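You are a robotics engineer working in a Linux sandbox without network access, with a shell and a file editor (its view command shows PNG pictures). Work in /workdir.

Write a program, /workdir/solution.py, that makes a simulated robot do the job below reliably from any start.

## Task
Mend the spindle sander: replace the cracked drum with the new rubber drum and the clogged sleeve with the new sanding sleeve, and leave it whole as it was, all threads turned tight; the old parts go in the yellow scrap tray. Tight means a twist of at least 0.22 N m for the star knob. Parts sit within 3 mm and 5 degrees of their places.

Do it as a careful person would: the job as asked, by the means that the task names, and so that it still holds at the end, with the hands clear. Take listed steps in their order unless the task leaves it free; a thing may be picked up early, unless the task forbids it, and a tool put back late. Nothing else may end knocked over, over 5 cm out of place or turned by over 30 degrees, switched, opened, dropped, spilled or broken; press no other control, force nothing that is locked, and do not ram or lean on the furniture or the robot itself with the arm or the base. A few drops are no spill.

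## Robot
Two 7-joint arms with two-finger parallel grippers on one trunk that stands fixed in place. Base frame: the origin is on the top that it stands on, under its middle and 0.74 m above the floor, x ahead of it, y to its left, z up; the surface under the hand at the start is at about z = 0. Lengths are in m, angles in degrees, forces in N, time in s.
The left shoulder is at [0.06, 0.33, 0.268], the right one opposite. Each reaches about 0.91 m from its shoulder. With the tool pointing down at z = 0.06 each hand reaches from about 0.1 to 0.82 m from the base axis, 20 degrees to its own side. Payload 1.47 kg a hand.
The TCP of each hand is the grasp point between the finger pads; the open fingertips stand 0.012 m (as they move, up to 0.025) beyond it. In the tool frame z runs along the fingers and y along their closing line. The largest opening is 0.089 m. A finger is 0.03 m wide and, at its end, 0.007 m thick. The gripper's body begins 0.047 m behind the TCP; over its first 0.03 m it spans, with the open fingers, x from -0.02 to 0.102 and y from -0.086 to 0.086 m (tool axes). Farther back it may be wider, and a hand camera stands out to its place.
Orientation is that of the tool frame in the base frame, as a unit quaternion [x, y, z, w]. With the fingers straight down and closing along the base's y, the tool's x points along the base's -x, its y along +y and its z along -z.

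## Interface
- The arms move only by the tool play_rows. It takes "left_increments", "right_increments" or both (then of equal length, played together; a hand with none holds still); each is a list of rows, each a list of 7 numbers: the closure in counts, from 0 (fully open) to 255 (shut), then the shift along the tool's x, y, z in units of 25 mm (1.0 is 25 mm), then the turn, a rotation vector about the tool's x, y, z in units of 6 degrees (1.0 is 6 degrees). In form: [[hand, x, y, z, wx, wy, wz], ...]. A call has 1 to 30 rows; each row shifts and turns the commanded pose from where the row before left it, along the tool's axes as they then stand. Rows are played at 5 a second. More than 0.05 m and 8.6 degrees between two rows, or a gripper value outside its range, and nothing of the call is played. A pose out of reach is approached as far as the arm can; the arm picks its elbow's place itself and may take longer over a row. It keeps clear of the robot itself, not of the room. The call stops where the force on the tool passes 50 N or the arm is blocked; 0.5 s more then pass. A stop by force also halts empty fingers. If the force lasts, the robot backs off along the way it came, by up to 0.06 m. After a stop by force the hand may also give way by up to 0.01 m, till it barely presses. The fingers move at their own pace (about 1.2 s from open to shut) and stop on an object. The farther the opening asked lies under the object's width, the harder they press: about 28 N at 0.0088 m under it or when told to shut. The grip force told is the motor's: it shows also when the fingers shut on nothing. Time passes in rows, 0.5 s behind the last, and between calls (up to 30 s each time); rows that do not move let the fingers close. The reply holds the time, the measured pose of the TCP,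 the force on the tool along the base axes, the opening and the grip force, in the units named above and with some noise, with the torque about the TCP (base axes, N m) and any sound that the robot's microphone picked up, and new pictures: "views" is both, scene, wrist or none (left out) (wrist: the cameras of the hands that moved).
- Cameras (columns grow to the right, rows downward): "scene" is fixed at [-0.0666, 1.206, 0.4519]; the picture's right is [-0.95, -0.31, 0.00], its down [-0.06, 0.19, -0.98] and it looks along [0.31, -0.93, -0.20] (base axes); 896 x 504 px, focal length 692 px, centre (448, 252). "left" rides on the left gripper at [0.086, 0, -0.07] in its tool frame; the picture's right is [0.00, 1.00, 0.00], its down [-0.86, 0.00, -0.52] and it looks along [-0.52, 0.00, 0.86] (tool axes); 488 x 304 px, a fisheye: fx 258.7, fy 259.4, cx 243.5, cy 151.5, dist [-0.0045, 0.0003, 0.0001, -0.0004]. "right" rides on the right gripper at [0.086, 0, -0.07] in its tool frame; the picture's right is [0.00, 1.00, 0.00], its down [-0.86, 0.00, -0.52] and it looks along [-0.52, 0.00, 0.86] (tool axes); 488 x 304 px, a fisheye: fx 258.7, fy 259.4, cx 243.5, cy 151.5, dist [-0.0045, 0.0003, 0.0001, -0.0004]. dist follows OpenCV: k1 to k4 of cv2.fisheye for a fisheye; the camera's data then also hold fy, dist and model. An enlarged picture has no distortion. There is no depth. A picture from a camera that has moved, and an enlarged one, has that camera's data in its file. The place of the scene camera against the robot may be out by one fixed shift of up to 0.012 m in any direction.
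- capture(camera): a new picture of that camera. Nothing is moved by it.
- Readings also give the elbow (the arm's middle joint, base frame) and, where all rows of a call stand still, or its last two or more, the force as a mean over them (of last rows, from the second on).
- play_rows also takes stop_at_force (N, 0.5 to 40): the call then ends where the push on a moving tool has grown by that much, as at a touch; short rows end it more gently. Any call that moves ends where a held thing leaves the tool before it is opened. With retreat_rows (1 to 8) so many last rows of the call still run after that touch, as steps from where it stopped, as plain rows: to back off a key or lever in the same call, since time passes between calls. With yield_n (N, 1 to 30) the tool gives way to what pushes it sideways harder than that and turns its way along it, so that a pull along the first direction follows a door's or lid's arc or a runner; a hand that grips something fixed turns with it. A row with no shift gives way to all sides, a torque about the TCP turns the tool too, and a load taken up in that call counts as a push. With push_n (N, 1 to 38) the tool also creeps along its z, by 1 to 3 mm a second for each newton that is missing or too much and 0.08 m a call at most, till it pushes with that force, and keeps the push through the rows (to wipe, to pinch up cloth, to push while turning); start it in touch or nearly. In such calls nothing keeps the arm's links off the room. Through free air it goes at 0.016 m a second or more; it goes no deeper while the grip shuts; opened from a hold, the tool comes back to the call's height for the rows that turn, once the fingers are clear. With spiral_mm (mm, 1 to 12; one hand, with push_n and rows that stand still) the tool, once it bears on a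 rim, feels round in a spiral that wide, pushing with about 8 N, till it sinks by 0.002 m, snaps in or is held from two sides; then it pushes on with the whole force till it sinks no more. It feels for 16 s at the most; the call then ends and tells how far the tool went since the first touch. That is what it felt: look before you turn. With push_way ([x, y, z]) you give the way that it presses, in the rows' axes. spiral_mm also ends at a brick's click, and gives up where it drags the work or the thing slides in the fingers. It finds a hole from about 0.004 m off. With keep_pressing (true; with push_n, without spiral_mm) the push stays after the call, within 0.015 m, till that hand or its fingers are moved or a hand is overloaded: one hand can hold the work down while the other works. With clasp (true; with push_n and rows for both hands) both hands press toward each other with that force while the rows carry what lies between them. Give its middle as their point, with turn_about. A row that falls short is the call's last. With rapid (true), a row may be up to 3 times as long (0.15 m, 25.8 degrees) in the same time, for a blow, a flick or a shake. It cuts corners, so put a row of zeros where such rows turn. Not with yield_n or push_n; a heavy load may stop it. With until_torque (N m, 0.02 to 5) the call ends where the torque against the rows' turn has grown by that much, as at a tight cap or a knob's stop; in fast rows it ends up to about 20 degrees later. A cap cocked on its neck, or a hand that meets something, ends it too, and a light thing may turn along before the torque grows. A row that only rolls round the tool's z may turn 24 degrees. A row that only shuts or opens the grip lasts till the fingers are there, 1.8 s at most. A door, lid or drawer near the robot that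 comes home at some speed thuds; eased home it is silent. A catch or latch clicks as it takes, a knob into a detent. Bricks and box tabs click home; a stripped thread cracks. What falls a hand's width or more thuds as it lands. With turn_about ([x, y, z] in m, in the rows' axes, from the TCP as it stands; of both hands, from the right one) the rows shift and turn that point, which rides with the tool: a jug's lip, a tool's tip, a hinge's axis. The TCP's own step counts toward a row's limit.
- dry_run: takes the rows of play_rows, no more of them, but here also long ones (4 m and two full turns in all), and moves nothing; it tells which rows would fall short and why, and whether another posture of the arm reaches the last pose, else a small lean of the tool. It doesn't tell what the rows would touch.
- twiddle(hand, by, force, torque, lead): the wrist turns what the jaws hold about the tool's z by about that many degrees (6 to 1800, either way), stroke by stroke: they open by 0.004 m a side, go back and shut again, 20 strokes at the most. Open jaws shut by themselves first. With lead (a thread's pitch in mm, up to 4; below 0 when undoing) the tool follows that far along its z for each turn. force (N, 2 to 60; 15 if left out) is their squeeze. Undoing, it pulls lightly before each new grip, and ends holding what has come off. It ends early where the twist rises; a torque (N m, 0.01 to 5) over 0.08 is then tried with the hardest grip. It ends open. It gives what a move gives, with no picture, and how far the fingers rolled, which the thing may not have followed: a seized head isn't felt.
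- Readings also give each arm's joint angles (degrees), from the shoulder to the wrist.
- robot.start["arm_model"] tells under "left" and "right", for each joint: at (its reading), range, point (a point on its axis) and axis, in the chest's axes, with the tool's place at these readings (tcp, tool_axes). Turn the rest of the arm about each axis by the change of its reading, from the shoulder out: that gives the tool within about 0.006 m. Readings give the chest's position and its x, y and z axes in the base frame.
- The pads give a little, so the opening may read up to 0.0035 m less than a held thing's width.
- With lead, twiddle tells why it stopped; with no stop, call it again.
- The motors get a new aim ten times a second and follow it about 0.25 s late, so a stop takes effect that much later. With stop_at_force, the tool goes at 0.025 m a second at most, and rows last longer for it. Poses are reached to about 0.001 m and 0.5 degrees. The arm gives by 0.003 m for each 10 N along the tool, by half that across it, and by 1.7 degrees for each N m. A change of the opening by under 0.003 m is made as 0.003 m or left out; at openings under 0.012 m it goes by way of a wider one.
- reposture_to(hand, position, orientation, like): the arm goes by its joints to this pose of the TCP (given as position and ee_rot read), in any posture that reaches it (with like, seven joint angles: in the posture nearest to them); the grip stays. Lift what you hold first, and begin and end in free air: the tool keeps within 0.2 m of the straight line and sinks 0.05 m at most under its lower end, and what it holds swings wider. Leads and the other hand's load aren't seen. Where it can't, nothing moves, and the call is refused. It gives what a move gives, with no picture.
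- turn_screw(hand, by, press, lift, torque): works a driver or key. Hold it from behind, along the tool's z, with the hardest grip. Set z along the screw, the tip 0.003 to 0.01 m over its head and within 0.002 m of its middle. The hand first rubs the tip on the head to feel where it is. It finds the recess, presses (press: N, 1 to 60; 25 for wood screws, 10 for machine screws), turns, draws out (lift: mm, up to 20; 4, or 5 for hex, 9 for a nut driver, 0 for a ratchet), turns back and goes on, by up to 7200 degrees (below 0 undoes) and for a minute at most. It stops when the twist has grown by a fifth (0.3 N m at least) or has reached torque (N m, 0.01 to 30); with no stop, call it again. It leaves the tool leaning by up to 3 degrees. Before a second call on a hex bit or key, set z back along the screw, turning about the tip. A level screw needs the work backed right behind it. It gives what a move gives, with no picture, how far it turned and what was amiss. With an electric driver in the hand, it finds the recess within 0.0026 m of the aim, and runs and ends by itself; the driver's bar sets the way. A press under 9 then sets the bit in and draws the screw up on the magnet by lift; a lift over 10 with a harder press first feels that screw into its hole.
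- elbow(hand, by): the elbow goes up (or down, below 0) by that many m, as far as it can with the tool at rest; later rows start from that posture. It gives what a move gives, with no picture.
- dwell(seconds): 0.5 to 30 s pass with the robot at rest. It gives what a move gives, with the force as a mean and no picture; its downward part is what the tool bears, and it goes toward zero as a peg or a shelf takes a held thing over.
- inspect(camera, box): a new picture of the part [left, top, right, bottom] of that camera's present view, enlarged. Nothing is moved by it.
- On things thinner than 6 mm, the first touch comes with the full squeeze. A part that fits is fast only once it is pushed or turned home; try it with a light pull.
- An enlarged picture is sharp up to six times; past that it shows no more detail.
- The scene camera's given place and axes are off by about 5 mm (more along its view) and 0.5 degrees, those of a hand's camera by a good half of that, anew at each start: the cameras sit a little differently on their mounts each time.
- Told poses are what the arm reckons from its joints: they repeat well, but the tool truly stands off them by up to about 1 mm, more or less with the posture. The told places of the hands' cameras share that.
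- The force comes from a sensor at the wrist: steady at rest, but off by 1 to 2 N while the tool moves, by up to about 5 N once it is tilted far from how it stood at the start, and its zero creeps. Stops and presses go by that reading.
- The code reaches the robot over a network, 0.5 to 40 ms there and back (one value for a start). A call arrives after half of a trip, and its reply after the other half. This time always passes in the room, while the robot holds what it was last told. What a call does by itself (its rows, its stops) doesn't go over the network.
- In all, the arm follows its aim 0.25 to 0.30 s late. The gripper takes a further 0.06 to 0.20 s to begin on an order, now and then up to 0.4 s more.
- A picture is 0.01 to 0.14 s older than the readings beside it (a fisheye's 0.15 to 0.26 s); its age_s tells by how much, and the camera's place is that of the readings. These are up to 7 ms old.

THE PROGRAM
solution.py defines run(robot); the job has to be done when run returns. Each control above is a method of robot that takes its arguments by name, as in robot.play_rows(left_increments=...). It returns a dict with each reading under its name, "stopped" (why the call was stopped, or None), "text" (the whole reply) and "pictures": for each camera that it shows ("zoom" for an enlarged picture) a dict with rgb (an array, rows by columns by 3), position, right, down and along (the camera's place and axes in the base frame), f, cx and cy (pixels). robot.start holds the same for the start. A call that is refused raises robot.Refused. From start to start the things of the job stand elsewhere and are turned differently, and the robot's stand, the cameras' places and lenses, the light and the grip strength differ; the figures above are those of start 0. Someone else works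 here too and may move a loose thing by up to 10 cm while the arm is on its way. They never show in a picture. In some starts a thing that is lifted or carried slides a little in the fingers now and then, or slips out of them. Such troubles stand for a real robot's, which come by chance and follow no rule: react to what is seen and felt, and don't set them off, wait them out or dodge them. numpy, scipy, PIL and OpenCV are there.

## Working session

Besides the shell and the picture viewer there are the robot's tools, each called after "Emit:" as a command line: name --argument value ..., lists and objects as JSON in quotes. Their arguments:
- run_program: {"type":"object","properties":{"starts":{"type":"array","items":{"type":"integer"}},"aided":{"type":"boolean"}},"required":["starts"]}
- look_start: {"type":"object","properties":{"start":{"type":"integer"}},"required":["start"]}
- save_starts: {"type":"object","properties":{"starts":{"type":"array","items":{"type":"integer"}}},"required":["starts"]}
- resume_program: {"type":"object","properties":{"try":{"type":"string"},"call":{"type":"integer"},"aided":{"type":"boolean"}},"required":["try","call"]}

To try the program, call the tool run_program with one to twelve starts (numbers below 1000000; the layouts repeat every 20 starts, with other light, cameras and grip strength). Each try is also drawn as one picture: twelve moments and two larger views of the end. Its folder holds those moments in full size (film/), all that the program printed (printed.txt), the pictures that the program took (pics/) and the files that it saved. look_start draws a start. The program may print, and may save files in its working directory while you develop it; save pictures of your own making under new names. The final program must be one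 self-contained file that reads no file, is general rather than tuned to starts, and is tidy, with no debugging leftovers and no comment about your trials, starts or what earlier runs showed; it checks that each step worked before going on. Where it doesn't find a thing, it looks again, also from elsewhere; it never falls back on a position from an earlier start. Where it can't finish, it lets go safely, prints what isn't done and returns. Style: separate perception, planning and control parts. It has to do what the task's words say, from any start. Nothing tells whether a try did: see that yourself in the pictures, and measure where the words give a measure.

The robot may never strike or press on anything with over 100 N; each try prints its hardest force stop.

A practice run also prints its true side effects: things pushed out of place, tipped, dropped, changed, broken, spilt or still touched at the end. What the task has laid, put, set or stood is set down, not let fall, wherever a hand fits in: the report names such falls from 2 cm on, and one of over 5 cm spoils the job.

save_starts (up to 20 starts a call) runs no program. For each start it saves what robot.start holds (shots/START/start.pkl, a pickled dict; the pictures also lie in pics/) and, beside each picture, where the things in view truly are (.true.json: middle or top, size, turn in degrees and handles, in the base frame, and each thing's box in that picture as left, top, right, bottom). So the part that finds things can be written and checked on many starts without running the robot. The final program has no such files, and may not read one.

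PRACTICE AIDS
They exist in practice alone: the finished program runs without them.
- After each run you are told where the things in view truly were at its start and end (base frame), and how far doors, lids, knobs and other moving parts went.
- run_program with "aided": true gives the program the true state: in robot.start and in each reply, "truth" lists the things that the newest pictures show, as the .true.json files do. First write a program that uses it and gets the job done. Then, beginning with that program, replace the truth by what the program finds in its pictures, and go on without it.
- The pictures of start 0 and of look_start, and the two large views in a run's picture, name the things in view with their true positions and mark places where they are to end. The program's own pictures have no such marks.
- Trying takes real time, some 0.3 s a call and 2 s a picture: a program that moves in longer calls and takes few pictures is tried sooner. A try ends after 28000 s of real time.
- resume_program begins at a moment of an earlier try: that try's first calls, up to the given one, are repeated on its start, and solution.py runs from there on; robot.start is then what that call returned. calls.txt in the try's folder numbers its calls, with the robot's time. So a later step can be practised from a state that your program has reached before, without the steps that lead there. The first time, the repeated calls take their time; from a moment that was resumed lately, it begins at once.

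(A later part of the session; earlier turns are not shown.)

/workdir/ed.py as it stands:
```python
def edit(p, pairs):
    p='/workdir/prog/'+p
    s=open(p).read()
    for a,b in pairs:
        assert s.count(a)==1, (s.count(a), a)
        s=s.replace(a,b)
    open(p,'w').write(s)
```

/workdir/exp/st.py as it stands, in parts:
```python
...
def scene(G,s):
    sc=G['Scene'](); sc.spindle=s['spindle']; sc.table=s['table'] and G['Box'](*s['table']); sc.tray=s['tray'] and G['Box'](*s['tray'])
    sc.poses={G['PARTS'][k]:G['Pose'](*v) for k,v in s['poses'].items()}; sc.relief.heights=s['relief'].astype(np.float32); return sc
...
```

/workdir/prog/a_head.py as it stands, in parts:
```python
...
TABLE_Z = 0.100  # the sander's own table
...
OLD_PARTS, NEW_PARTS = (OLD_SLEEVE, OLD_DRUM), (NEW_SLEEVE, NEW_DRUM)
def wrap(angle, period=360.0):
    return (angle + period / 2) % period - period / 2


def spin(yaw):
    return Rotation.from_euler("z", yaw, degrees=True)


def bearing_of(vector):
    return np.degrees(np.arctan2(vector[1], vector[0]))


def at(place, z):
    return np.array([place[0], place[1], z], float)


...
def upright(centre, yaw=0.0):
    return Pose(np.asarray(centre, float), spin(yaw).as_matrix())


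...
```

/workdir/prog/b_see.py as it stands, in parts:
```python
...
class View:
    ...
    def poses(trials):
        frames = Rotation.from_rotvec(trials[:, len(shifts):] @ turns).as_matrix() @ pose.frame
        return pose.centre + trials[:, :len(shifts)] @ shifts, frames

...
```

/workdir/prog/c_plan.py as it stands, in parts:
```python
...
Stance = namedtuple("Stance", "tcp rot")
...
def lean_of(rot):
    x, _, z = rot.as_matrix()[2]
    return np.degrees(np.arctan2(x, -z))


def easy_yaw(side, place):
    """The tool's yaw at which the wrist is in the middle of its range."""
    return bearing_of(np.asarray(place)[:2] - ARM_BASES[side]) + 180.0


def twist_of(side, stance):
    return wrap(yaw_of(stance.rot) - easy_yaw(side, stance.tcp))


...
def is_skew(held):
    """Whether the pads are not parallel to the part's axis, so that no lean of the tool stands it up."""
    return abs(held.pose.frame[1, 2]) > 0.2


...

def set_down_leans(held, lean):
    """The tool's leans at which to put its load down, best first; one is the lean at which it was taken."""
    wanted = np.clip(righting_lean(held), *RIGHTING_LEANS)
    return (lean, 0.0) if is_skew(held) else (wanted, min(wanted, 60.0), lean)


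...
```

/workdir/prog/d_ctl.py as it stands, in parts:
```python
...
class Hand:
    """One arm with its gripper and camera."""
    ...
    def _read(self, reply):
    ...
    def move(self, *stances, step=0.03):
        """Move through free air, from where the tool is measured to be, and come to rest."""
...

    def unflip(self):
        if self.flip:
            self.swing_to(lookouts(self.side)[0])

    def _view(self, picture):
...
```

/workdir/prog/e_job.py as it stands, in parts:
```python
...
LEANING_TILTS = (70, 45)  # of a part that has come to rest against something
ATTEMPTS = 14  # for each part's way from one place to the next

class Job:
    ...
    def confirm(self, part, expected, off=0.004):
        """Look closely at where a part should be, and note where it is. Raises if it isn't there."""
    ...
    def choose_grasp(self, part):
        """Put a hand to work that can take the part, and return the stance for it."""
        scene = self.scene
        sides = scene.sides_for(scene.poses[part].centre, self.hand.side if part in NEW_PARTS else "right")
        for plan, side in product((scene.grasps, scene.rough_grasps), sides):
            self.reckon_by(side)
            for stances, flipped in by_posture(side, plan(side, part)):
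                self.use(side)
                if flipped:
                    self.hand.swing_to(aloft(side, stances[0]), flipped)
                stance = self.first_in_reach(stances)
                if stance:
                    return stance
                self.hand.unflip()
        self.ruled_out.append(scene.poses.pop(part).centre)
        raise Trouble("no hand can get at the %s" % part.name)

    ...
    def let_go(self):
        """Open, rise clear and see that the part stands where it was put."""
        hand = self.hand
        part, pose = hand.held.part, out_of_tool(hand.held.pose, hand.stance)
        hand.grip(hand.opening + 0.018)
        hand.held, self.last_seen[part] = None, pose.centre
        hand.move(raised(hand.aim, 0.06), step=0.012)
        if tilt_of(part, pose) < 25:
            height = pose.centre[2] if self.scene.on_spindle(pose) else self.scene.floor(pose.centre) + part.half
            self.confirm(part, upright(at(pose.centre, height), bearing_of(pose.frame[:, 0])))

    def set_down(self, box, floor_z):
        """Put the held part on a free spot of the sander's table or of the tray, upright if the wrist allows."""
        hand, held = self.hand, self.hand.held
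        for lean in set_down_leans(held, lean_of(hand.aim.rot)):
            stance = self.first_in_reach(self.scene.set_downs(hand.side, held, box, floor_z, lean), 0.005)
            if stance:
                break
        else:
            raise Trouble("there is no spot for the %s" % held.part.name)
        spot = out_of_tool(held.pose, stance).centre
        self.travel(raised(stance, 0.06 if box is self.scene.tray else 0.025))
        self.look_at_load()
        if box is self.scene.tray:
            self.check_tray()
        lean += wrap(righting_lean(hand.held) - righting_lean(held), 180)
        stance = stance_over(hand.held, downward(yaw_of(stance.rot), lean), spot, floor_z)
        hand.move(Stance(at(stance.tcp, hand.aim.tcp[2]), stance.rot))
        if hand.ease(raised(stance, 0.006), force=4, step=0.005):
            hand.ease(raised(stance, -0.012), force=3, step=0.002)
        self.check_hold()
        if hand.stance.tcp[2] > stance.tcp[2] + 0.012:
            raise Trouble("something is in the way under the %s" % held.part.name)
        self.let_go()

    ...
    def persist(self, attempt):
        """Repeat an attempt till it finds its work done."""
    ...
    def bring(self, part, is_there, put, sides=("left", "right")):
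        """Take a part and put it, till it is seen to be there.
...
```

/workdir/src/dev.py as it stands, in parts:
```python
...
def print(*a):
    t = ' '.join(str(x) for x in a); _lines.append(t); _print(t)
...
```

```bash
cd /workdir && sed -n '362,385p;448,458p' runs/041_start148/log.txt | cut -c1-290; echo ...; sed -n 725,800p runs/041_start148/log.txt | cut -c1-290
```

```text
  #301 l play_ro  t459 p[0.2475, 0.0711, 0.1503] yaw126 F[-1.0, 0.0, 0.2] M[-0.02, -0.12, 0.0] o0.0883 g0 J[46, -23, 7, 153, 3, 50, -2]  
  #302 l play_ro  t463 p[0.2485, 0.0748, 0.1206] yaw90 F[-0.5, 0.1, 1.2] M[0.09, -0.02, 0.08] o0.0883 g0 J[44, -30, -7, 174, 87, 34, -129]  
  #303 inspect  {'camera': 'left', 'box': [181, 166, 305, 290]}
      E new sanding sleeve [0.248 0.071 0.022] tilt 90 m0.80 b0.44 c1.00 err 0 confirm/reach_round/take/attempt
  #304 l play_ro {'stop_at_force': 6} t466 p[0.248, 0.0742, 0.0819] yaw90 F[-0.4, 0.4, 1.1] M[0.05, -0.01, 0.05] o0.0883 g0 J[44, -17, -8, 171, 102, 36, -146]  
  #305 l play_ro  t467 p[0.2477, 0.0743, 0.0829] yaw91 F[-0.4, 0.7, 1.2] M[0.04, -0.02, 0.06] o0.0883 g0 J[45, -18, -8, 171, 102, 36, -146]  
  #306 inspect  {'camera': 'left', 'box': [174, 158, 312, 296]}
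      E new sanding sleeve [0.248 0.071 0.022] tilt 90 m0.81 b0.47 c1.00 err 0 confirm/reach_round/take/attempt
  #307 l play_ro  t468 p[0.2478, 0.0757, 0.0827] yaw91 F[-0.3, 0.3, 0.9] M[0.04, -0.01, 0.05] o0.0883 g0 J[44, -18, -8, 171, 101, 35, -145]  
  #308 l play_ro {'stop_at_force': 4} t472 p[0.2478, 0.0754, 0.0315] yaw90 F[-0.5, 0.1, 1.1] M[0.07, -0.03, 0.07] o0.0883 g0 J[43, -1, -8, 167, 113, 42, -163]  
  #309 l play_ro  t473 p[0.2478, 0.0754, 0.0316] yaw90 F[-0.5, 0.2, 1.6] M[0.07, -0.01, 0.04] o0.0703 g9 J[43, -1, -8, 167, 113, 42, -163]  
        T new sanding sleeve [0.247, 0.07, 0.021] yaw -66.0 tilt 90  in tool [-4.6  0.9 11. ]
  #310 l play_ro  t474 p[0.2482, 0.0762, 0.032] yaw90 F[-0.4, 0.6, 2.3] M[0.06, -0.03, 0.05] o0.0696 g23 J[43, -1, -9, 167, 113, 42, -163]  
        T new sanding sleeve [0.248, 0.071, 0.021] yaw -66.0 tilt 90  in tool [-5.   0.3 11.1]
  #311 l play_ro {'stop_at_force': 15} t476 p[0.2477, 0.0898, 0.0412] yaw90 F[-0.5, 0.2, 1.0] M[0.07, -0.03, 0.07] o0.0696 g23 J[41, -5, -10, 170, 108, 41, -160]  
        T new sanding sleeve [0.247, 0.084, 0.031] yaw -66.0 tilt 90  in tool [-4.   0.8 11. ]
  #312 dry {'left hand would fall short': "row 1, 2, 4 (row 1: the arm would meet the robot's body; short by 0.068 m and 0.0 degrees; another posture of the arm 
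  #313 dry {'left hand would fall short': "row 1 (row 1: the arm would meet the robot's body; short by 0.047 m and 0.0 degrees; another posture of the arm reache
  #314 dry {'left hand would fall short': "row 1 (row 1: the arm would meet the robot's body; short by 0.047 m and 0.0 degrees; another posture of the arm reache
  #315 dry {'left hand would fall short': "row 1 (row 1: the arm would meet the robot's body; short by 0.047 m and 0.0 degrees; another posture of the arm reache
  #316 dry {'left hand would fall short': "row 1, 4 (row 1: the arm would meet the robot's body; short by 0.047 m and 0.0 degrees; another posture of the arm rea
  #317 dry {'left hand would fall short': "row 1 (row 1: the arm would meet the robot's body; short by 0.047 m and 0.0 degrees; another posture of the arm reache
  #318 dry {'left hand would fall short': "row 1 (row 1: the arm would meet the robot's body; short by 0.047 m and 0.0 degrees; another posture of the arm reache
  #319 dry {'left hand would fall short': "row 1 (row 1: the arm would meet the robot's body; short by 0.047 m and 0.0 degrees; another posture of the arm reache
  #382 dry {'left hand would fall short': "row 1, 2 (row 1: the arm would meet the robot's body; short by 0.114 m and 0.0 degrees; another posture of the arm rea
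  #383 dry {'left hand would fall short': "row 1, 2 (row 1: the arm would meet the robot's body; short by 0.105 m and 0.0 degrees; another posture of the arm rea
  #384 dry {'left hand would fall short': 'row 4, 5, 6, 7, 8 (row 4: joint 1 at its end (1 is at the shoulder); short by 0.108 m and 55.0 degrees; another postur
  #385 dry {'left hand would fall short': "row 1, 2, 3, 4, 5 (row 1: the arm would meet the robot's body; short by 0.148 m and 0.0 degrees; another posture of th
Trying again: there is no spot for the new sanding sleeve
  #386 l play_ro {'stop_at_force': 15} t479 p[0.2479, 0.0899, 0.052] yaw90 F[-0.5, 0.6, 0.6] M[-0.01, -0.03, 0.06] o0.0696 g23 J[41, -9, -10, 171, 105, 40, -157]  
        T new sanding sleeve [0.248, 0.084, 0.041] yaw -66.0 tilt 90  in tool [-4.5 -0.  11.6]
  #387 l play_ro {'stop_at_force': 15} t482 p[0.2478, 0.0896, 0.101] yaw90 F[-0.5, 0.5, 0.7] M[0.01, -0.04, 0.06] o0.0696 g23 J[30, -27, 3, 175, 92, 40, -136]  
        T new sanding sleeve [0.247, 0.084, 0.09] yaw -66.0 tilt 90  in tool [-4.8  0.9 11.4]
  #388 dry {'left hand would fall short': "row 1, 2, 4 (row 1: the arm would meet the robot's body; short by 0.077 m and 0.0 degrees; another posture of the arm 
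  #389 dry {'left hand would fall short': "row 1, 2 (row 1: the arm would meet the robot's body; short by 0.051 m and 0.0 degrees; another posture of the arm rea
...
  #644 l play_ro  t531 p[0.2486, 0.0972, 0.121] yaw-105 F[-0.8, -0.4, 0.5] M[0.04, -0.11, 0.03] o0.0883 g0 J[141, -25, -82, 136, 152, -43, -28]  
  #645 inspect  {'camera': 'left', 'box': [174, 42, 315, 183]}
      E new sanding sleeve [0.249 0.098 0.022] tilt 90 m0.83 b0.44 c1.00 err 0 confirm/reach_round/take/attempt
  #646 l play_ro {'stop_at_force': 6} t534 p[0.2486, 0.098, 0.0826] yaw-105 F[-0.9, -0.2, 0.0] M[0.0, -0.12, 0.02] o0.0883 g0 J[150, -25, -93, 138, 148, -36, -25]  
  #647 l play_ro  t535 p[0.2485, 0.098, 0.0824] yaw-105 F[-0.7, -0.3, 0.2] M[0.02, -0.09, 0.02] o0.0883 g0 J[149, -25, -92, 139, 148, -36, -25]  
  #648 inspect  {'camera': 'left', 'box': [167, 68, 322, 223]}
      E new sanding sleeve [0.249 0.098 0.022] tilt 90 m0.79 b0.40 c1.00 err 0 confirm/reach_round/take/attempt
  #649 l play_ro  t536 p[0.2495, 0.0976, 0.0822] yaw-106 F[-1.1, -0.4, 0.6] M[0.04, -0.15, 0.03] o0.0883 g0 J[150, -26, -93, 138, 148, -37, -25]  
  #650 l play_ro {'stop_at_force': 4} t539 p[0.2493, 0.0982, 0.0299] yaw-106 F[-0.6, -0.2, 0.4] M[0.01, -0.08, 0.02] o0.0883 g0 J[165, -27, -109, 140, 141, -28, -20]  
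  #651 l play_ro  t541 p[0.2494, 0.0982, 0.0314] yaw-106 F[-1.3, 0.7, 3.6] M[-0.02, -0.09, 0.03] o0.0672 g12 J[164, -27, -109, 140, 141, -28, -20]  
        T new sanding sleeve [0.248, 0.098, 0.021] yaw -91.0 tilt 90  in tool [ 1.2 -1.3 10.3]
  #652 l play_ro  t542 p[0.2497, 0.098, 0.031] yaw-106 F[-0.3, -0.5, 1.5] M[-0.06, -0.15, 0.01] o0.0588 g6 J[165, -27, -109, 140, 141, -28, -20] stopped in row 1 (left hand): the held thing left the tool; the commanded pose is now the measured one 
        T new sanding sleeve [0.25, 0.1, 0.022] yaw -107.0 tilt 90  in tool [ 3.5 -0.3  8.5]
  #653 l play_ro  t543 p[0.2496, 0.098, 0.031] yaw-106 F[-0.4, -0.3, 0.8] M[0.0, -0.07, 0.01] o0.0583 g9 J[165, -27, -109, 140, 141, -28, -20]  
        T new sanding sleeve [0.249, 0.1, 0.021] yaw -107.0 tilt 90  in tool [ 3.4 -1.1  9.6]
  #654 l play_ro  t544 p[0.2496, 0.0981, 0.0312] yaw-106 F[-0.7, -0.1, 1.1] M[0.0, -0.08, 0.02] o0.0580 g24 J[165, -27, -109, 140, 141, -28, -20]  
  #655 l play_ro {'stop_at_force': 15} t545 p[0.2493, 0.0981, 0.0405] yaw-106 F[-0.9, -0.2, 0.4] M[0.02, -0.12, 0.02] o0.0580 g24 J[162, -27, -106, 140, 142, -30, -21]  
        T new sanding sleeve [0.249, 0.1, 0.031] yaw -107.0 tilt 90  in tool [ 3.4 -0.8  9.1]
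  #656 l play_ro  t548 p[0.2496, 0.0975, 0.3803] yaw-106 F[-0.8, 0.0, 0.1] M[-0.03, -0.11, 0.02] o0.0580 g24 J[131, -27, -57, 101, 162, -85, -31]  
        T new sanding sleeve [0.25, 0.1, 0.371] yaw -107.0 tilt 90  in tool [ 4.1 -0.3  8.7]
  #657 l play_ro  t551 p[0.477, 0.0207, 0.4203] yaw-127 F[-1.3, 0.5, 0.5] M[-0.05, -0.04, 0.04] o0.0580 g24 J[127, -23, -62, 102, 125, -46, -46]  
        T new sanding sleeve [0.485, 0.019, 0.415] yaw -129.0 tilt 142  in tool [3.4 0.4 9.1]
  #658 l play_ro  t552 p[0.4778, 0.0192, 0.4206] yaw-127 F[-0.9, 0.4, 0.5] M[-0.04, 0.0, 0.02] o0.0580 g23 J[128, -23, -64, 100, 126, -47, -47]  
        T new sanding sleeve [0.485, 0.018, 0.415] yaw -129.0 tilt 142  in tool [ 3.3 -0.4  8.6]
  #659 l play_ro  t555 p[0.3922, 0.0837, 0.4269] yaw-168 F[-0.5, -0.1, 0.2] M[-0.01, -0.06, 0.02] o0.0580 g24 J[175, -24, -117, 62, 162, -94, -117]  {'left hand out of reach, approached as far as the arm can': 'row 12 (row 12: joint 1, 6 at its end (1 is at the shoulder); short by 0.009 m 
        T new sanding sleeve [0.396, 0.083, 0.418] yaw -169.0 tilt 101  in tool [ 3.5 -0.4  9. ]
Trying again: the left hand was stopped on its way (left hand out of reach, approached as far as the arm can)
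  #660 l play_ro {'stop_at_force': 15} t556 p[0.3914, 0.0841, 0.4287] yaw-168 F[-1.2, 0.0, 0.4] M[-0.01, -0.16, 0.04] o0.0580 g24 J[175, -24, -116, 62, 162, -95, -117]  {'left hand out of reach, approached as far as the arm can': 'row 2 (row 2: joint 1, 6 at its end (1 is at the shoulder);
        T new sanding sleeve [0.395, 0.083, 0.42] yaw -169.0 tilt 101  in tool [3.3 0.  8.9]
  #661 l play_ro {'stop_at_force': 15} t557 p[0.3915, 0.0841, 0.4297] yaw-168 F[-1.2, -0.1, 0.0] M[0.0, -0.17, 0.04] o0.0580 g24 J[175, -24, -116, 62, 163, -94, -117]  
        T new sanding sleeve [0.395, 0.083, 0.42] yaw -169.0 tilt 102  in tool [ 3.2 -0.3  9.9]
  #662 l play_ro  t560 p[0.4777, 0.0204, 0.4194] yaw-127 F[-1.1, 0.5, 0.7] M[-0.03, -0.01, 0.03] o0.0580 g24 J[114, -14, -61, 98, 145, -40, -61]  
        T new sanding sleeve [0.485, 0.019, 0.413] yaw -129.0 tilt 142  in tool [ 3.2 -0.9  9.2]
  #663 l play_ro  t561 p[0.4778, 0.0208, 0.4205] yaw-127 F[-1.2, 0.6, 0.7] M[-0.04, -0.01, 0.03] o0.0580 g24 J[113, -14, -59, 99, 144, -39, -60]  
        T new sanding sleeve [0.485, 0.019, 0.414] yaw -129.0 tilt 142  in tool [ 2.9 -0.9  9.4]
  #664 l play_ro  t564 p[0.3922, 0.0832, 0.4265] yaw-168 F[-1.1, -0.1, 0.3] M[0.0, -0.15, 0.04] o0.0580 g23 J[175, -24, -116, 62, 162, -94, -117]  {'left hand out of reach, approached as far as the arm can': 'row 12 (row 12: joint 1, 6 at its end (1 is at the shoulder); short by 0.008 m an
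        T new sanding sleeve [0.396, 0.082, 0.418] yaw -169.0 tilt 102  in tool [3.5 0.2 8.7]
Backing out: the left hand was stopped on its way (left hand out of reach, approached as far as the arm can)
  #665 l play_ro {'stop_at_force': 15} t565 p[0.3911, 0.0835, 0.4287] yaw-168 F[-0.8, -0.1, 0.3] M[-0.01, -0.11, 0.03] o0.0580 g23 J[175, -24, -116, 62, 162, -94, -117]  {'left hand out of reach, approached as far as the arm can': 'row 2 (row 2: joint 1, 6 at its end (1 is at the shoulder)
        T new sanding sleeve [0.395, 0.082, 0.42] yaw -169.0 tilt 102  in tool [3.5 0.5 9. ]
  #666 l play_ro {'stop_at_force': 15} t566 p[0.3913, 0.0834, 0.4296] yaw-168 F[-0.8, -0.2, 0.2] M[0.0, -0.1, 0.03] o0.0580 g24 J[175, -24, -116, 61, 162, -95, -117]  
        T new sanding sleeve [0.395, 0.082, 0.421] yaw -169.0 tilt 102  in tool [3.3 0.3 8.9]
  #667 l play_ro  t569 p[0.4777, 0.0207, 0.4208] yaw-126 F[-1.2, 0.5, 0.6] M[-0.04, -0.03, 0.04] o0.0580 g24 J[114, -14, -60, 99, 144, -40, -60]  
        T new sanding sleeve [0.485, 0.019, 0.415] yaw -129.0 tilt 142  in tool [ 3.  -0.3  9. ]
  #668 l play_ro  t570 p[0.4775, 0.0199, 0.4199] yaw-127 F[-1.2, 0.6, 0.7] M[-0.04, -0.02, 0.03] o0.0580 g24 J[114, -14, -60, 98, 144, -40, -60]  
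        T new sanding sleeve [0.485, 0.019, 0.414] yaw -129.0 tilt 142  in tool [ 3.7 -0.6  8.8]
  #669 l play_ro  t573 p[0.392, 0.0832, 0.4272] yaw-169 F[-1.0, 0.0, 0.1] M[-0.02, -0.13, 0.03] o0.0580 g24 J[175, -25, -115, 62, 161, -95, -116]  {'left hand out of reach, approached as far as the arm can': 'row 12 (row 12: joint 1, 6 at its end (1 is at the shoulder); short by 0.009 m an
        T new sanding sleeve [0.396, 0.082, 0.418] yaw -169.0 tilt 101  in tool [3.6 0.1 9.4]
Backing out: the left hand was stopped on its way (left hand out of reach, approached as far as the arm can)
  #670 l play_ro {'stop_at_force': 15} t574 p[0.3913, 0.0844, 0.4289] yaw-169 F[-0.9, -0.1, 0.0] M[-0.01, -0.12, 0.03] o0.0580 g24 J[175, -25, -115, 61, 161, -95, -116]  {'left hand out of reach, approached as far as the arm can': 'row 2 (row 2: joint 1, 6 at its end (1 is at the shoulder)
        T new sanding sleeve [0.395, 0.083, 0.42] yaw -169.0 tilt 101  in tool [3.3 0.3 9.2]
  #671 l play_ro {'stop_at_force': 15} t575 p[0.3915, 0.0844, 0.4297] yaw-169 F[-1.1, 0.0, 0.1] M[-0.02, -0.15, 0.03] o0.0580 g23 J[174, -24, -114, 62, 162, -94, -117]  
        T new sanding sleeve [0.395, 0.083, 0.421] yaw -169.0 tilt 102  in tool [3.1 0.2 9. ]
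  #672 l play_ro  t578 p[0.4775, 0.0197, 0.4194] yaw-127 F[-1.1, 0.7, 0.6] M[-0.06, -0.01, 0.01] o0.0580 g24 J[115, -14, -61, 98, 144, -40, -60]  
        T new sanding sleeve [0.485, 0.019, 0.413] yaw -129.0 tilt 142  in tool [ 3.9 -1.1  9. ]
  #673 l play_ro  t579 p[0.4778, 0.021, 0.4204] yaw-126 F[-1.3, 0.3, 0.5] M[-0.03, -0.04, 0.05] o0.0580 g24 J[114, -14, -60, 98, 144, -40, -59]  
        T new sanding sleeve [0.485, 0.02, 0.414] yaw -128.0 tilt 142  in tool [ 3.5 -1.1  9. ]
  #674 l play_ro  t582 p[0.3924, 0.0831, 0.4262] yaw-168 F[-0.8, 0.0, 0.2] M[-0.02, -0.11, 0.03] o0.0580 g24 J[175, -24, -116, 62, 162, -94, -117]  {'left hand out of reach, approached as far as the arm can': 'row 12 (row 12: joint 1, 6 at its end (1 is at the shoulder); short by 0.009 m a
        T new sanding sleeve [0.396, 0.082, 0.417] yaw -169.0 tilt 102  in tool [ 3.3 -0.1  9.4]
Backing out: the left hand was stopped on its way (left hand out of reach, approached as far as the arm can)
  #675 l play_ro {'stop_at_force': 4} t589 p[0.3927, 0.0842, 0.3067] yaw-168 F[-1.4, 0.2, 0.5] M[-0.04, -0.18, 0.05] o0.0580 g24 J[153, -28, -95, 92, 155, -74, -109]  
        T new sanding sleeve [0.396, 0.083, 0.298] yaw -169.0 tilt 102  in tool [3.  0.1 8.9]
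  #676 l play_ro {'stop_at_force': 4} t595 p[0.3931, 0.0839, 0.187] yaw-168 F[-0.9, -0.2, -0.1] M[0.0, -0.12, 0.03] o0.0580 g24 J[153, -33, -100, 108, 147, -57, -104]  
        T new sanding sleeve [0.397, 0.083, 0.177] yaw -170.0 tilt 101  in tool [ 3.6 -0.4 10.1]
  #677 l play_ro {'stop_at_force': 4} t602 p[0.3934, 0.0843, 0.0679] yaw-168 F[-1.2, -0.2, 0.4] M[0.01, -0.16, 0.04] o0.0580 g24 J[163, -38, -114, 117, 136, -42, -95]  
        T new sanding sleeve [0.397, 0.083, 0.058] yaw -170.0 tilt 102  in tool [ 3.2 -0.  10.1]
  #678 l play_ro {'stop_at_force': 4} t604 p[0.3936, 0.0842, 0.0376] yaw-168 F[-0.8, 0.1, 0.7] M[0.0, -0.15, 0.04] o0.0580 g24 J[166, -40, -118, 119, 132, -38, -92] stopped in row 10 (left hand): the force on the tool changed by as much as was asked; the commanded pose now l 
        T new sanding sleeve [0.397, 0.083, 0.027] yaw -170.0 tilt 102  in tool [ 3.1 -0.3 10.8]
  #679 l play_ro  t606 p[0.3935, 0.0842, 0.0375] yaw-168 F[-1.1, -0.1, 0.2] M[0.0, -0.15, 0.04] o0.0744 g0 J[166, -40, -118, 119, 132, -38, -92]  
        T new sanding sleeve [0.402, 0.081, 0.021] yaw -168.0 tilt 90  in tool [ 7.6  1.4 17.2]
  #680 l play_ro {'stop_at_force': 15} t608 p[0.393, 0.085, 0.0881] yaw-168 F[-0.8, 0.0, 0.3] M[-0.02, -0.11, 0.02] o0.0744 g0 J[160, -38, -110, 117, 137, -45, -96]  
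        T new sanding sleeve [0.401, 0.081, 0.021] yaw -168.0 tilt 90  in tool [ 6.8 -8.  66.9]
  #681 l play_ro  t611 p[0.3943, 0.0834, 0.3792] yaw-168 F[-1.4, 0.1, 0.5] M[-0.03, -0.18, 0.04] o0.0744 g0 J[160, -31, -93, 77, 151, -88, -107]  
  #682 l play_ro  t615 p[0.4777, 0.0201, 0.4204] yaw-127 F[-1.0, 0.5, 0.5] M[-0.06, -0.04, 0.02] o0.0744 g0 J[113, -13, -60, 98, 147, -40, -63]  
  #683 l repostu  t618 p[0.4778, 0.0202, 0.4198] yaw-127 F[-0.7, 0.3, 1.1] M[0.0, 0.05, 0.01] o0.0744 g0 J[19, -24, 15, 133, 17, 19, 77]  
  #684 l play_ro  t620 p[0.4777, 0.0198, 0.4205] yaw-127 F[-0.8, 0.7, 0.6] M[-0.06, 0.0, -0.01] o0.0744 g0 J[20, -24, 15, 133, 17, 18, 76]  
```

```bash
cd /workdir && sed -n 444,452p runs/041_start140/calls.txt; grep -c . runs/041_start140/calls.txt; grep -h "repostu" runs/0[34]*/log.txt | grep -v " g0 " | cut -c1-200 | head -20; grep -h -i "refus" runs/0[34]*/calls.txt | cut -c1-300 | sort | uniq -c | sort -rn | head
```

```text
444 644.2 s play_rows
445 647.6 s play_rows
446 652.2 s play_rows
447 653.4 s play_rows
448 656.7 s play_rows
449 657.9 s play_rows
450 658.6 s play_rows
451 662.0 s play_rows
452 663.2 s play_rows
781
  #285 r repostu  t410 p[0.3699, -0.0996, 0.4293] yaw180 F[-0.1, 0.2, -1.1] M[-0.01, -0.01, -0.01] o0.0348 g16 J[34, -14, 1, 98, 0, 95, 36]  
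```

```bash
cd /workdir && cat > solution.py <<'E'
import numpy as np
from scipy.spatial.transform import Rotation
def run(robot):
    s = robot.start
    p, q, j = s['left_position'], s['left_ee_rot'], s['left_joint angles']
    print(p, q, j, s['left_opening'], s['left_grasp_force'])
    for like in ([36, -15, 0, 110, 0, 25, -90], [54, -24, -17, 133, -19, 19, -76], [20, -15, 0, 110, 0, 25, -90]):
        try:
            r = robot.reposture_to(hand='left', position=p, orientation=q, like=[float(x) for x in like])
            print('ok', r['left_joint angles'], r['left_grasp_force']); break
        except robot.Refused as e:
            print('refused', e)
E
```

```text
(no output)
```

Emit:
resume_program --try "041_start140" --call 446 --aided true

```text
start 140: the program ran to its end; ended at 652 s after 3 calls; force stops 0; side effects: ss sleeve is still touched; picture: runs/042_start140/film.png
truly, at the start (base frame, m): new rubber drum middle [0.224, 0.23, 0.03], turned -46.0 degrees; new sanding sleeve middle [0.341, 0.321, 0.03], turned -59.0 degrees; clamp washer middle [0.265, 0.03, 0.17], turned -90.0 degrees; star knob middle [0.265, 0.03, 0.189], turned -90.0 degrees; clogged sleeve middle [0.265, 0.03, 0.134], turned -90.0 degrees; yellow scrap tray top [0.27, -0.225, 0.004], turned -90.0 degrees; leaflet middle [0.53, -0.147, 0.133], turned -103.0 degrees; spindle sander middle [0.27, 0.03, 0.093], turned -90.0 degrees
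truly, at the end (base frame, m): new rubber drum middle [0.265, 0.03, 0.134], turned 119.0 degrees; new sanding sleeve middle [0.494, 0.014, 0.405], turned 147.0 degrees; clamp washer middle [0.305, 0.086, 0.106], turned -86.0 degrees; star knob middle [0.286, -0.059, 0.113], turned -9.0 degrees; cracked drum middle [0.305, -0.175, 0.034], turned -118.0 degrees; clogged sleeve middle [0.291, -0.255, 0.034], turned -139.0 degrees; yellow scrap tray top [0.27, -0.225, 0.004], turned -90.0 degrees; leaflet middle [0.53, -0.147, 0.133], turned -103.0 degrees; spindle sander middle [0.27, 0.03, 0.093], turned -90.0 degrees; long side board middle [0.235, -0.806, 0.031], turned 0.0 degrees
[0.4779, 0.0201, 0.4185] [-0.405, 0.804, -0.389, 0.196] [-36.6, -11.6, 59.2, 97.8, -151.7, -39.1, 66.4] 0.042 10.0
refused it found no way there; nothing moved
refused it found no way there; nothing moved
refused it found no way there; nothing moved
```

```bash
cd /workdir && cat prog/[a-d]_*.py > solution.py && cat >> solution.py <<'E'

def run(robot):
    h = Hand(robot, 'left'); h.asked = 0.0384
    st = dict(j=robot.start['left_joint angles'])
    def rep(like, stance, tag):
        try:
            r = robot.reposture_to(hand='left', position=stance.tcp.tolist(), orientation=stance.rot.as_quat().tolist(), **({'like': [float(x) for x in like]} if like else {}))
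            h._read(r); h.aim = h.stance; st['j'] = r['left_joint angles']
            print(tag, 'ok', r['left_joint angles'], r['left_grasp_force']); return True
        except robot.Refused as e:
            print(tag, 'refused', e)
    def twin():
        j = st['j']; return [*j[:4], wrap(j[4] + 180), -j[5], wrap(j[6] + 180)]
    print(robot.start['arm_model']['left'])
    if rep(twin(), h.stance, 'twin'): return
    for k in range(8):
        outward = spin(easy_yaw('left', h.aim.tcp) - 180)
        turn = Rotation.from_rotvec(outward.apply([0, -8, 0]), degrees=True)
        wrist = h.aim.tcp - h.aim.rot.apply([0, 0, 0.2])
        h.move(Stance(wrist + turn.apply(h.aim.tcp - wrist), turn * h.aim.rot))
        r = robot.dwell(seconds=0.5); st['j'] = r['left_joint angles']; print(k, r['left_position'], st['j'])
        if rep(twin(), h.stance, 'twin'): return
E
```

```text
(no output)
```

Emit:
resume_program --try "041_start140" --call 446 --aided true

```text
start 140: the program ran to its end; ended at 674 s after 17 calls; force stops 0; side effects: ss sleeve is still touched; picture: runs/043_start140/film.png
truly, at the start (base frame, m): new rubber drum middle [0.224, 0.23, 0.03], turned -46.0 degrees; new sanding sleeve middle [0.341, 0.321, 0.03], turned -59.0 degrees; clamp washer middle [0.265, 0.03, 0.17], turned -90.0 degrees; star knob middle [0.265, 0.03, 0.189], turned -90.0 degrees; clogged sleeve middle [0.265, 0.03, 0.134], turned -90.0 degrees; yellow scrap tray top [0.27, -0.225, 0.004], turned -90.0 degrees; leaflet middle [0.53, -0.147, 0.133], turned -103.0 degrees; spindle sander middle [0.27, 0.03, 0.093], turned -90.0 degrees
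truly, at the end (base frame, m): new rubber drum middle [0.265, 0.03, 0.134], turned 119.0 degrees; new sanding sleeve middle [0.536, -0.014, 0.547], turned 149.0 degrees; clamp washer middle [0.305, 0.086, 0.106], turned -86.0 degrees; star knob middle [0.286, -0.059, 0.113], turned -9.0 degrees; cracked drum middle [0.305, -0.175, 0.034], turned -118.0 degrees; clogged sleeve middle [0.291, -0.255, 0.034], turned -139.0 degrees; yellow scrap tray top [0.27, -0.225, 0.004], turned -90.0 degrees; long side board middle [0.235, -0.806, 0.031], turned 0.0 degrees
{'at': [71.36, -34.78, -26.63, 101.55, -15.68, 109.7, -136.41], 'range': [[-175.0, 175.0], [-116.0, 118.0], [-175.0, 175.0], [-3.0, 181.0], [-175.0, 175.0], [-95.0, 178.0], [-175.0, 175.0]], 'point': [[0.06, 0.33, 0.0], [0.06, 0.33, 0.0], [0.0066, 0.4884, 0.2407], [0.0412, 0.4594, 0.2675], [0.2713, 0.2694, 0.4525], [0.2713, 0.2694, 0.4525], [0.3262, 0.217, 0.3554]], 'axis': [[0.0, 0.0, -1.0], [0.9476, 0.3196, 0.0], [0.1823, -0.5405, -0.8213], [0.7294, 0.6345, -0.2557], [-0.6825, 0.6496, -0.3351], [0.6897, 0.7241, -0.0011], [0.0022, -0.0006, 1.0]], 'slides': [False, False, False, False, False, False, False], 'tcp': [0.3258, 0.2171, 0.2056], 'tool_axes': [[-1.0, 0.0003, 0.0022], [0.0003, 1.0, 0.0006], [-0.0022, 0.0006, -1.0]]}
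twin refused it found no way there; nothing moved
0 [0.491, 0.0114, 0.442] [-26.3, -13.4, 47.1, 102.1, -141.8, -31.4, 56.7]
twin refused it found no way there; nothing moved
1 [0.5005, 0.0028, 0.4664] [-11.5, -13.6, 32.2, 107.2, -128.7, -23.5, 41.8]
twin refused it found no way there; nothing moved
2 [0.5072, -0.0015, 0.4931] [34.1, -14.3, -8.4, 115.3, -111.0, -10.1, 16.7]
twin refused it found no way there; nothing moved
3 [0.5122, -0.0052, 0.5209] [71.4, -19.0, -35.9, 113.0, -137.6, 2.3, 37.2]
twin refused it found no way there; nothing moved
4 [0.5127, -0.0036, 0.5465] [81.6, -23.9, -41.3, 114.5, -149.5, 11.1, 44.2]
twin ok [98.9, -34.2, -52.9, 118.1, -139.2, 19.0, 22.9] 11.0
```

```bash
cd /workdir && rm -rf prog_v6 && cp -r prog prog_v6 && python3 - <<'E'
from ed import edit
edit('d_ctl.py', [('''    def unflip(self):
        if self.flip:
''','''    def unflip(self):
        """Bring a flipped wrist back; the arm does that only with an empty hand."""
        if self.flip and not self.held:
''')])
edit('e_job.py', [('''        self.hand.unflip()
        return ready
''','''        return ready and not self.hand.flip
'''),
('''            self.confirm(part, upright(at(pose.centre, height), bearing_of(pose.frame[:, 0])))
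''','''            self.confirm(part, upright(at(pose.centre, height), bearing_of(pose.frame[:, 0])))
        hand.unflip()
'''),
('''        for lean in set_down_leans(held, lean_of(hand.aim.rot)):''',
 '''        for lean in set_down_leans(held, lean_of(hand.aim.rot), hand.flip):'''),
("ATTEMPTS = 14 ", "ATTEMPTS = 20 "),
])
edit('c_plan.py', [('''def set_down_leans(held, lean):''','''def set_down_leans(held, lean, flipped):'''),
('''    return (lean, 0.0) if is_skew(held) else''','''    return (lean, 0.0) if flipped or is_skew(held) else''')])
E
cat > exp/x_flip.py <<'E'


# ---- development test: every grasp on the bench with a flipped wrist
_by = by_posture
def by_posture(side, stances):
    if stances and stances[0].tcp[2] < 0.1:
        groups = {}
        for s in stances: groups.setdefault(np.copysign(1, twist_of(side, s)), []).append(s)
        return [(g, True) for g in groups.values()]
    return _by(side, stances)
def _run(robot):
    job = Job(robot)
    job.persist(job.survey)
    for part in NEW_PARTS:
        job.bring(part, lambda pose: pose.centre[2] > 0.1, lambda: job.set_down(job.scene.table, TABLE_Z))
        print('on table', part.name, job.scene.poses[part].centre.round(3))
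E
./build.sh dev exp/x_flip.py
```

```text
1977 solution.py
```

Emit:
run_program --starts '[138,149,143,144]' --aided true

```text
start 138: the program ran to its end; ended at 534 s after 1278 calls; force stops 0; side effects: none; picture: runs/044_start138/film.png
truly, at the start (base frame, m): new rubber drum middle [0.107, 0.194, 0.03], turned -139.0 degrees; new sanding sleeve middle [0.261, 0.093, 0.03], turned 64.0 degrees; clamp washer middle [0.265, -0.07, 0.17], turned -90.0 degrees; star knob middle [0.265, -0.07, 0.189], turned -90.0 degrees; clogged sleeve middle [0.265, -0.07, 0.134], turned -90.0 degrees; yellow scrap tray top [0.27, -0.325, 0.004], turned -90.0 degrees; spindle sander middle [0.27, -0.07, 0.093], turned -90.0 degrees; leaflet middle [0.589, -0.337, 0.133], turned -91.0 degrees; yellow scrap tray middle [0.27, -0.325, 0.018], turned -90.0 degrees
truly, at the end (base frame, m): new rubber drum middle [0.308, -0.128, 0.13], turned -119.0 degrees; new sanding sleeve middle [0.247, 0.017, 0.13], turned 116.0 degrees; clamp washer middle [0.265, -0.07, 0.17], turned -90.0 degrees; star knob middle [0.265, -0.07, 0.189], turned -90.0 degrees; clogged sleeve middle [0.265, -0.07, 0.134], turned -90.0 degrees; yellow scrap tray top [0.27, -0.325, 0.004], turned -90.0 degrees; spindle sander middle [0.27, -0.07, 0.093], turned -90.0 degrees; yellow scrap tray middle [0.27, -0.325, 0.018], turned -90.0 degrees; leaflet middle [0.589, -0.337, 0.133], turned -91.0 degrees
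Trying again: there is no spot for the new sanding sleeve
Backing out: there is no spot for the new sanding sleeve
Backing out: there is no spot for the new sanding sleeve
Backing out: there is no spot for the new sanding sleeve
Trying again: there is no spot for the new sanding sleeve
Backing out: there is no spot for the new sanding sleeve
Backing out: there is no spot for the new sanding sleeve
Backing out: there is no spot for the new sanding sleeve
Trying again: the left hand was stopped on its way (left hand out of reach, approached as far as the arm can)
on table new sanding sleeve [0.246 0.018 0.13 ]
Trying again: the new rubber drum is not where it was expected
on table new rubber drum [ 0.308 -0.128  0.13 ]

start 149: the program ran to its end; ended at 397 s after 282 calls; force stops 0; side effects: none; picture: runs/044_start149/film.png
truly, at the start (base frame, m): new rubber drum middle [0.082, 0.139, 0.03], turned 166.0 degrees; new sanding sleeve middle [0.262, 0.287, 0.03], turned 128.0 degrees; clamp washer middle [0.265, 0.08, 0.17], turned -90.0 degrees; star knob middle [0.265, 0.08, 0.189], turned -90.0 degrees; clogged sleeve middle [0.265, 0.08, 0.134], turned -90.0 degrees; yellow scrap tray top [0.27, -0.175, 0.004], turned -90.0 degrees; spindle sander middle [0.27, 0.08, 0.093], turned -90.0 degrees; leaflet middle [0.522, -0.083, 0.133], turned -99.0 degrees
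truly, at the end (base frame, m): new rubber drum middle [0.308, 0.167, 0.13], turned 171.0 degrees; new sanding sleeve middle [0.327, 0.051, 0.13], turned 93.0 degrees; clamp washer middle [0.265, 0.08, 0.17], turned -90.0 degrees; star knob middle [0.265, 0.08, 0.189], turned -90.0 degrees; clogged sleeve middle [0.265, 0.08, 0.134], turned -90.0 degrees; yellow scrap tray top [0.27, -0.175, 0.004], turned -90.0 degrees; spindle sander middle [0.27, 0.08, 0.093], turned -90.0 degrees; leaflet middle [0.522, -0.083, 0.133], turned -99.0 degrees; yellow scrap tray middle [0.27, -0.175, 0.018], turned -90.0 degrees; long side board middle [0.235, -0.756, 0.031], turned 0.0 degrees; long side board middle [0.235, -0.802, 0.031], turned 0.0 degrees
Trying again: the left hand was stopped on its way (left hand out of reach, approached as far as the arm can)
on table new sanding sleeve [0.326 0.051 0.13 ]
Trying again: the left hand was stopped on its way (left hand out of reach, approached as far as the arm can)
Trying again: the left hand was stopped on its way (left hand out of reach, approached as far as the arm can)
Trying again: the left hand was stopped on its way (left hand out of reach, approached as far as the arm can)
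on table new rubber drum [0.307 0.166 0.13 ]

start 143: the program ran to its end; ended at 188 s after 119 calls; force stops 0; side effects: none; picture: runs/044_start143/film.png
truly, at the start (base frame, m): new rubber drum middle [0.374, 0.276, 0.03], turned 75.0 degrees; new sanding sleeve middle [0.191, 0.287, 0.03], turned -52.0 degrees; clamp washer middle [0.215, 0.08, 0.17], turned -90.0 degrees; star knob middle [0.215, 0.08, 0.189], turned -90.0 degrees; clogged sleeve middle [0.215, 0.08, 0.134], turned -90.0 degrees; yellow scrap tray top [0.22, -0.175, 0.004], turned -90.0 degrees; oil can middle [0.58, 0.521, 0.093], turned -70.0 degrees; spindle sander middle [0.22, 0.08, 0.093], turned -90.0 degrees
truly, at the end (base frame, m): new rubber drum middle [0.217, 0.166, 0.13], turned 38.0 degrees; new sanding sleeve middle [0.259, 0.021, 0.13], turned -91.0 degrees; clamp washer middle [0.215, 0.08, 0.17], turned -90.0 degrees; star knob middle [0.215, 0.08, 0.189], turned -90.0 degrees; clogged sleeve middle [0.215, 0.08, 0.134], turned -90.0 degrees; yellow scrap tray top [0.22, -0.175, 0.004], turned -90.0 degrees; spindle sander middle [0.22, 0.08, 0.093], turned -90.0 degrees; long side board middle [0.185, -0.756, 0.031], turned 0.0 degrees
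on table new sanding sleeve [0.259 0.02  0.13 ]
on table new rubber drum [0.217 0.166 0.13 ]

start 144: the program ran to its end; ended at 203 s after 122 calls; force stops 0; side effects: none; picture: runs/044_start144/film.png
truly, at the start (base frame, m): new rubber drum middle [0.447, 0.276, 0.03], turned 65.0 degrees; new sanding sleeve middle [0.32, 0.392, 0.03], turned 124.0 degrees; clamp washer middle [0.265, 0.13, 0.17], turned -90.0 degrees; star knob middle [0.265, 0.13, 0.189], turned -90.0 degrees; clogged sleeve middle [0.265, 0.13, 0.134], turned -90.0 degrees; yellow scrap tray top [0.27, -0.125, 0.004], turned -90.0 degrees; leaflet middle [0.604, -0.04, 0.133], turned -92.0 degrees; spindle sander middle [0.27, 0.13, 0.093], turned -90.0 degrees; yellow scrap tray middle [0.27, -0.125, 0.018], turned -90.0 degrees; oil can middle [0.63, 0.571, 0.093], turned -70.0 degrees
truly, at the end (base frame, m): new rubber drum middle [0.247, 0.217, 0.13], turned 42.0 degrees; new sanding sleeve middle [0.307, 0.071, 0.13], turned 64.0 degrees; clamp washer middle [0.265, 0.13, 0.17], turned -90.0 degrees; star knob middle [0.265, 0.13, 0.189], turned -90.0 degrees; clogged sleeve middle [0.265, 0.13, 0.134], turned -90.0 degrees; spindle sander middle [0.27, 0.13, 0.093], turned -90.0 degrees; long side board middle [0.235, -0.706, 0.031], turned 0.0 degrees; long side board middle [0.235, -0.752, 0.031], turned 0.0 degrees; leaflet middle [0.604, -0.04, 0.133], turned -92.0 degrees; long side board middle [0.235, -0.798, 0.031], turned 0.0 degrees
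on table new sanding sleeve [0.307 0.072 0.13 ]
on table new rubber drum [0.247 0.217 0.13 ]
```

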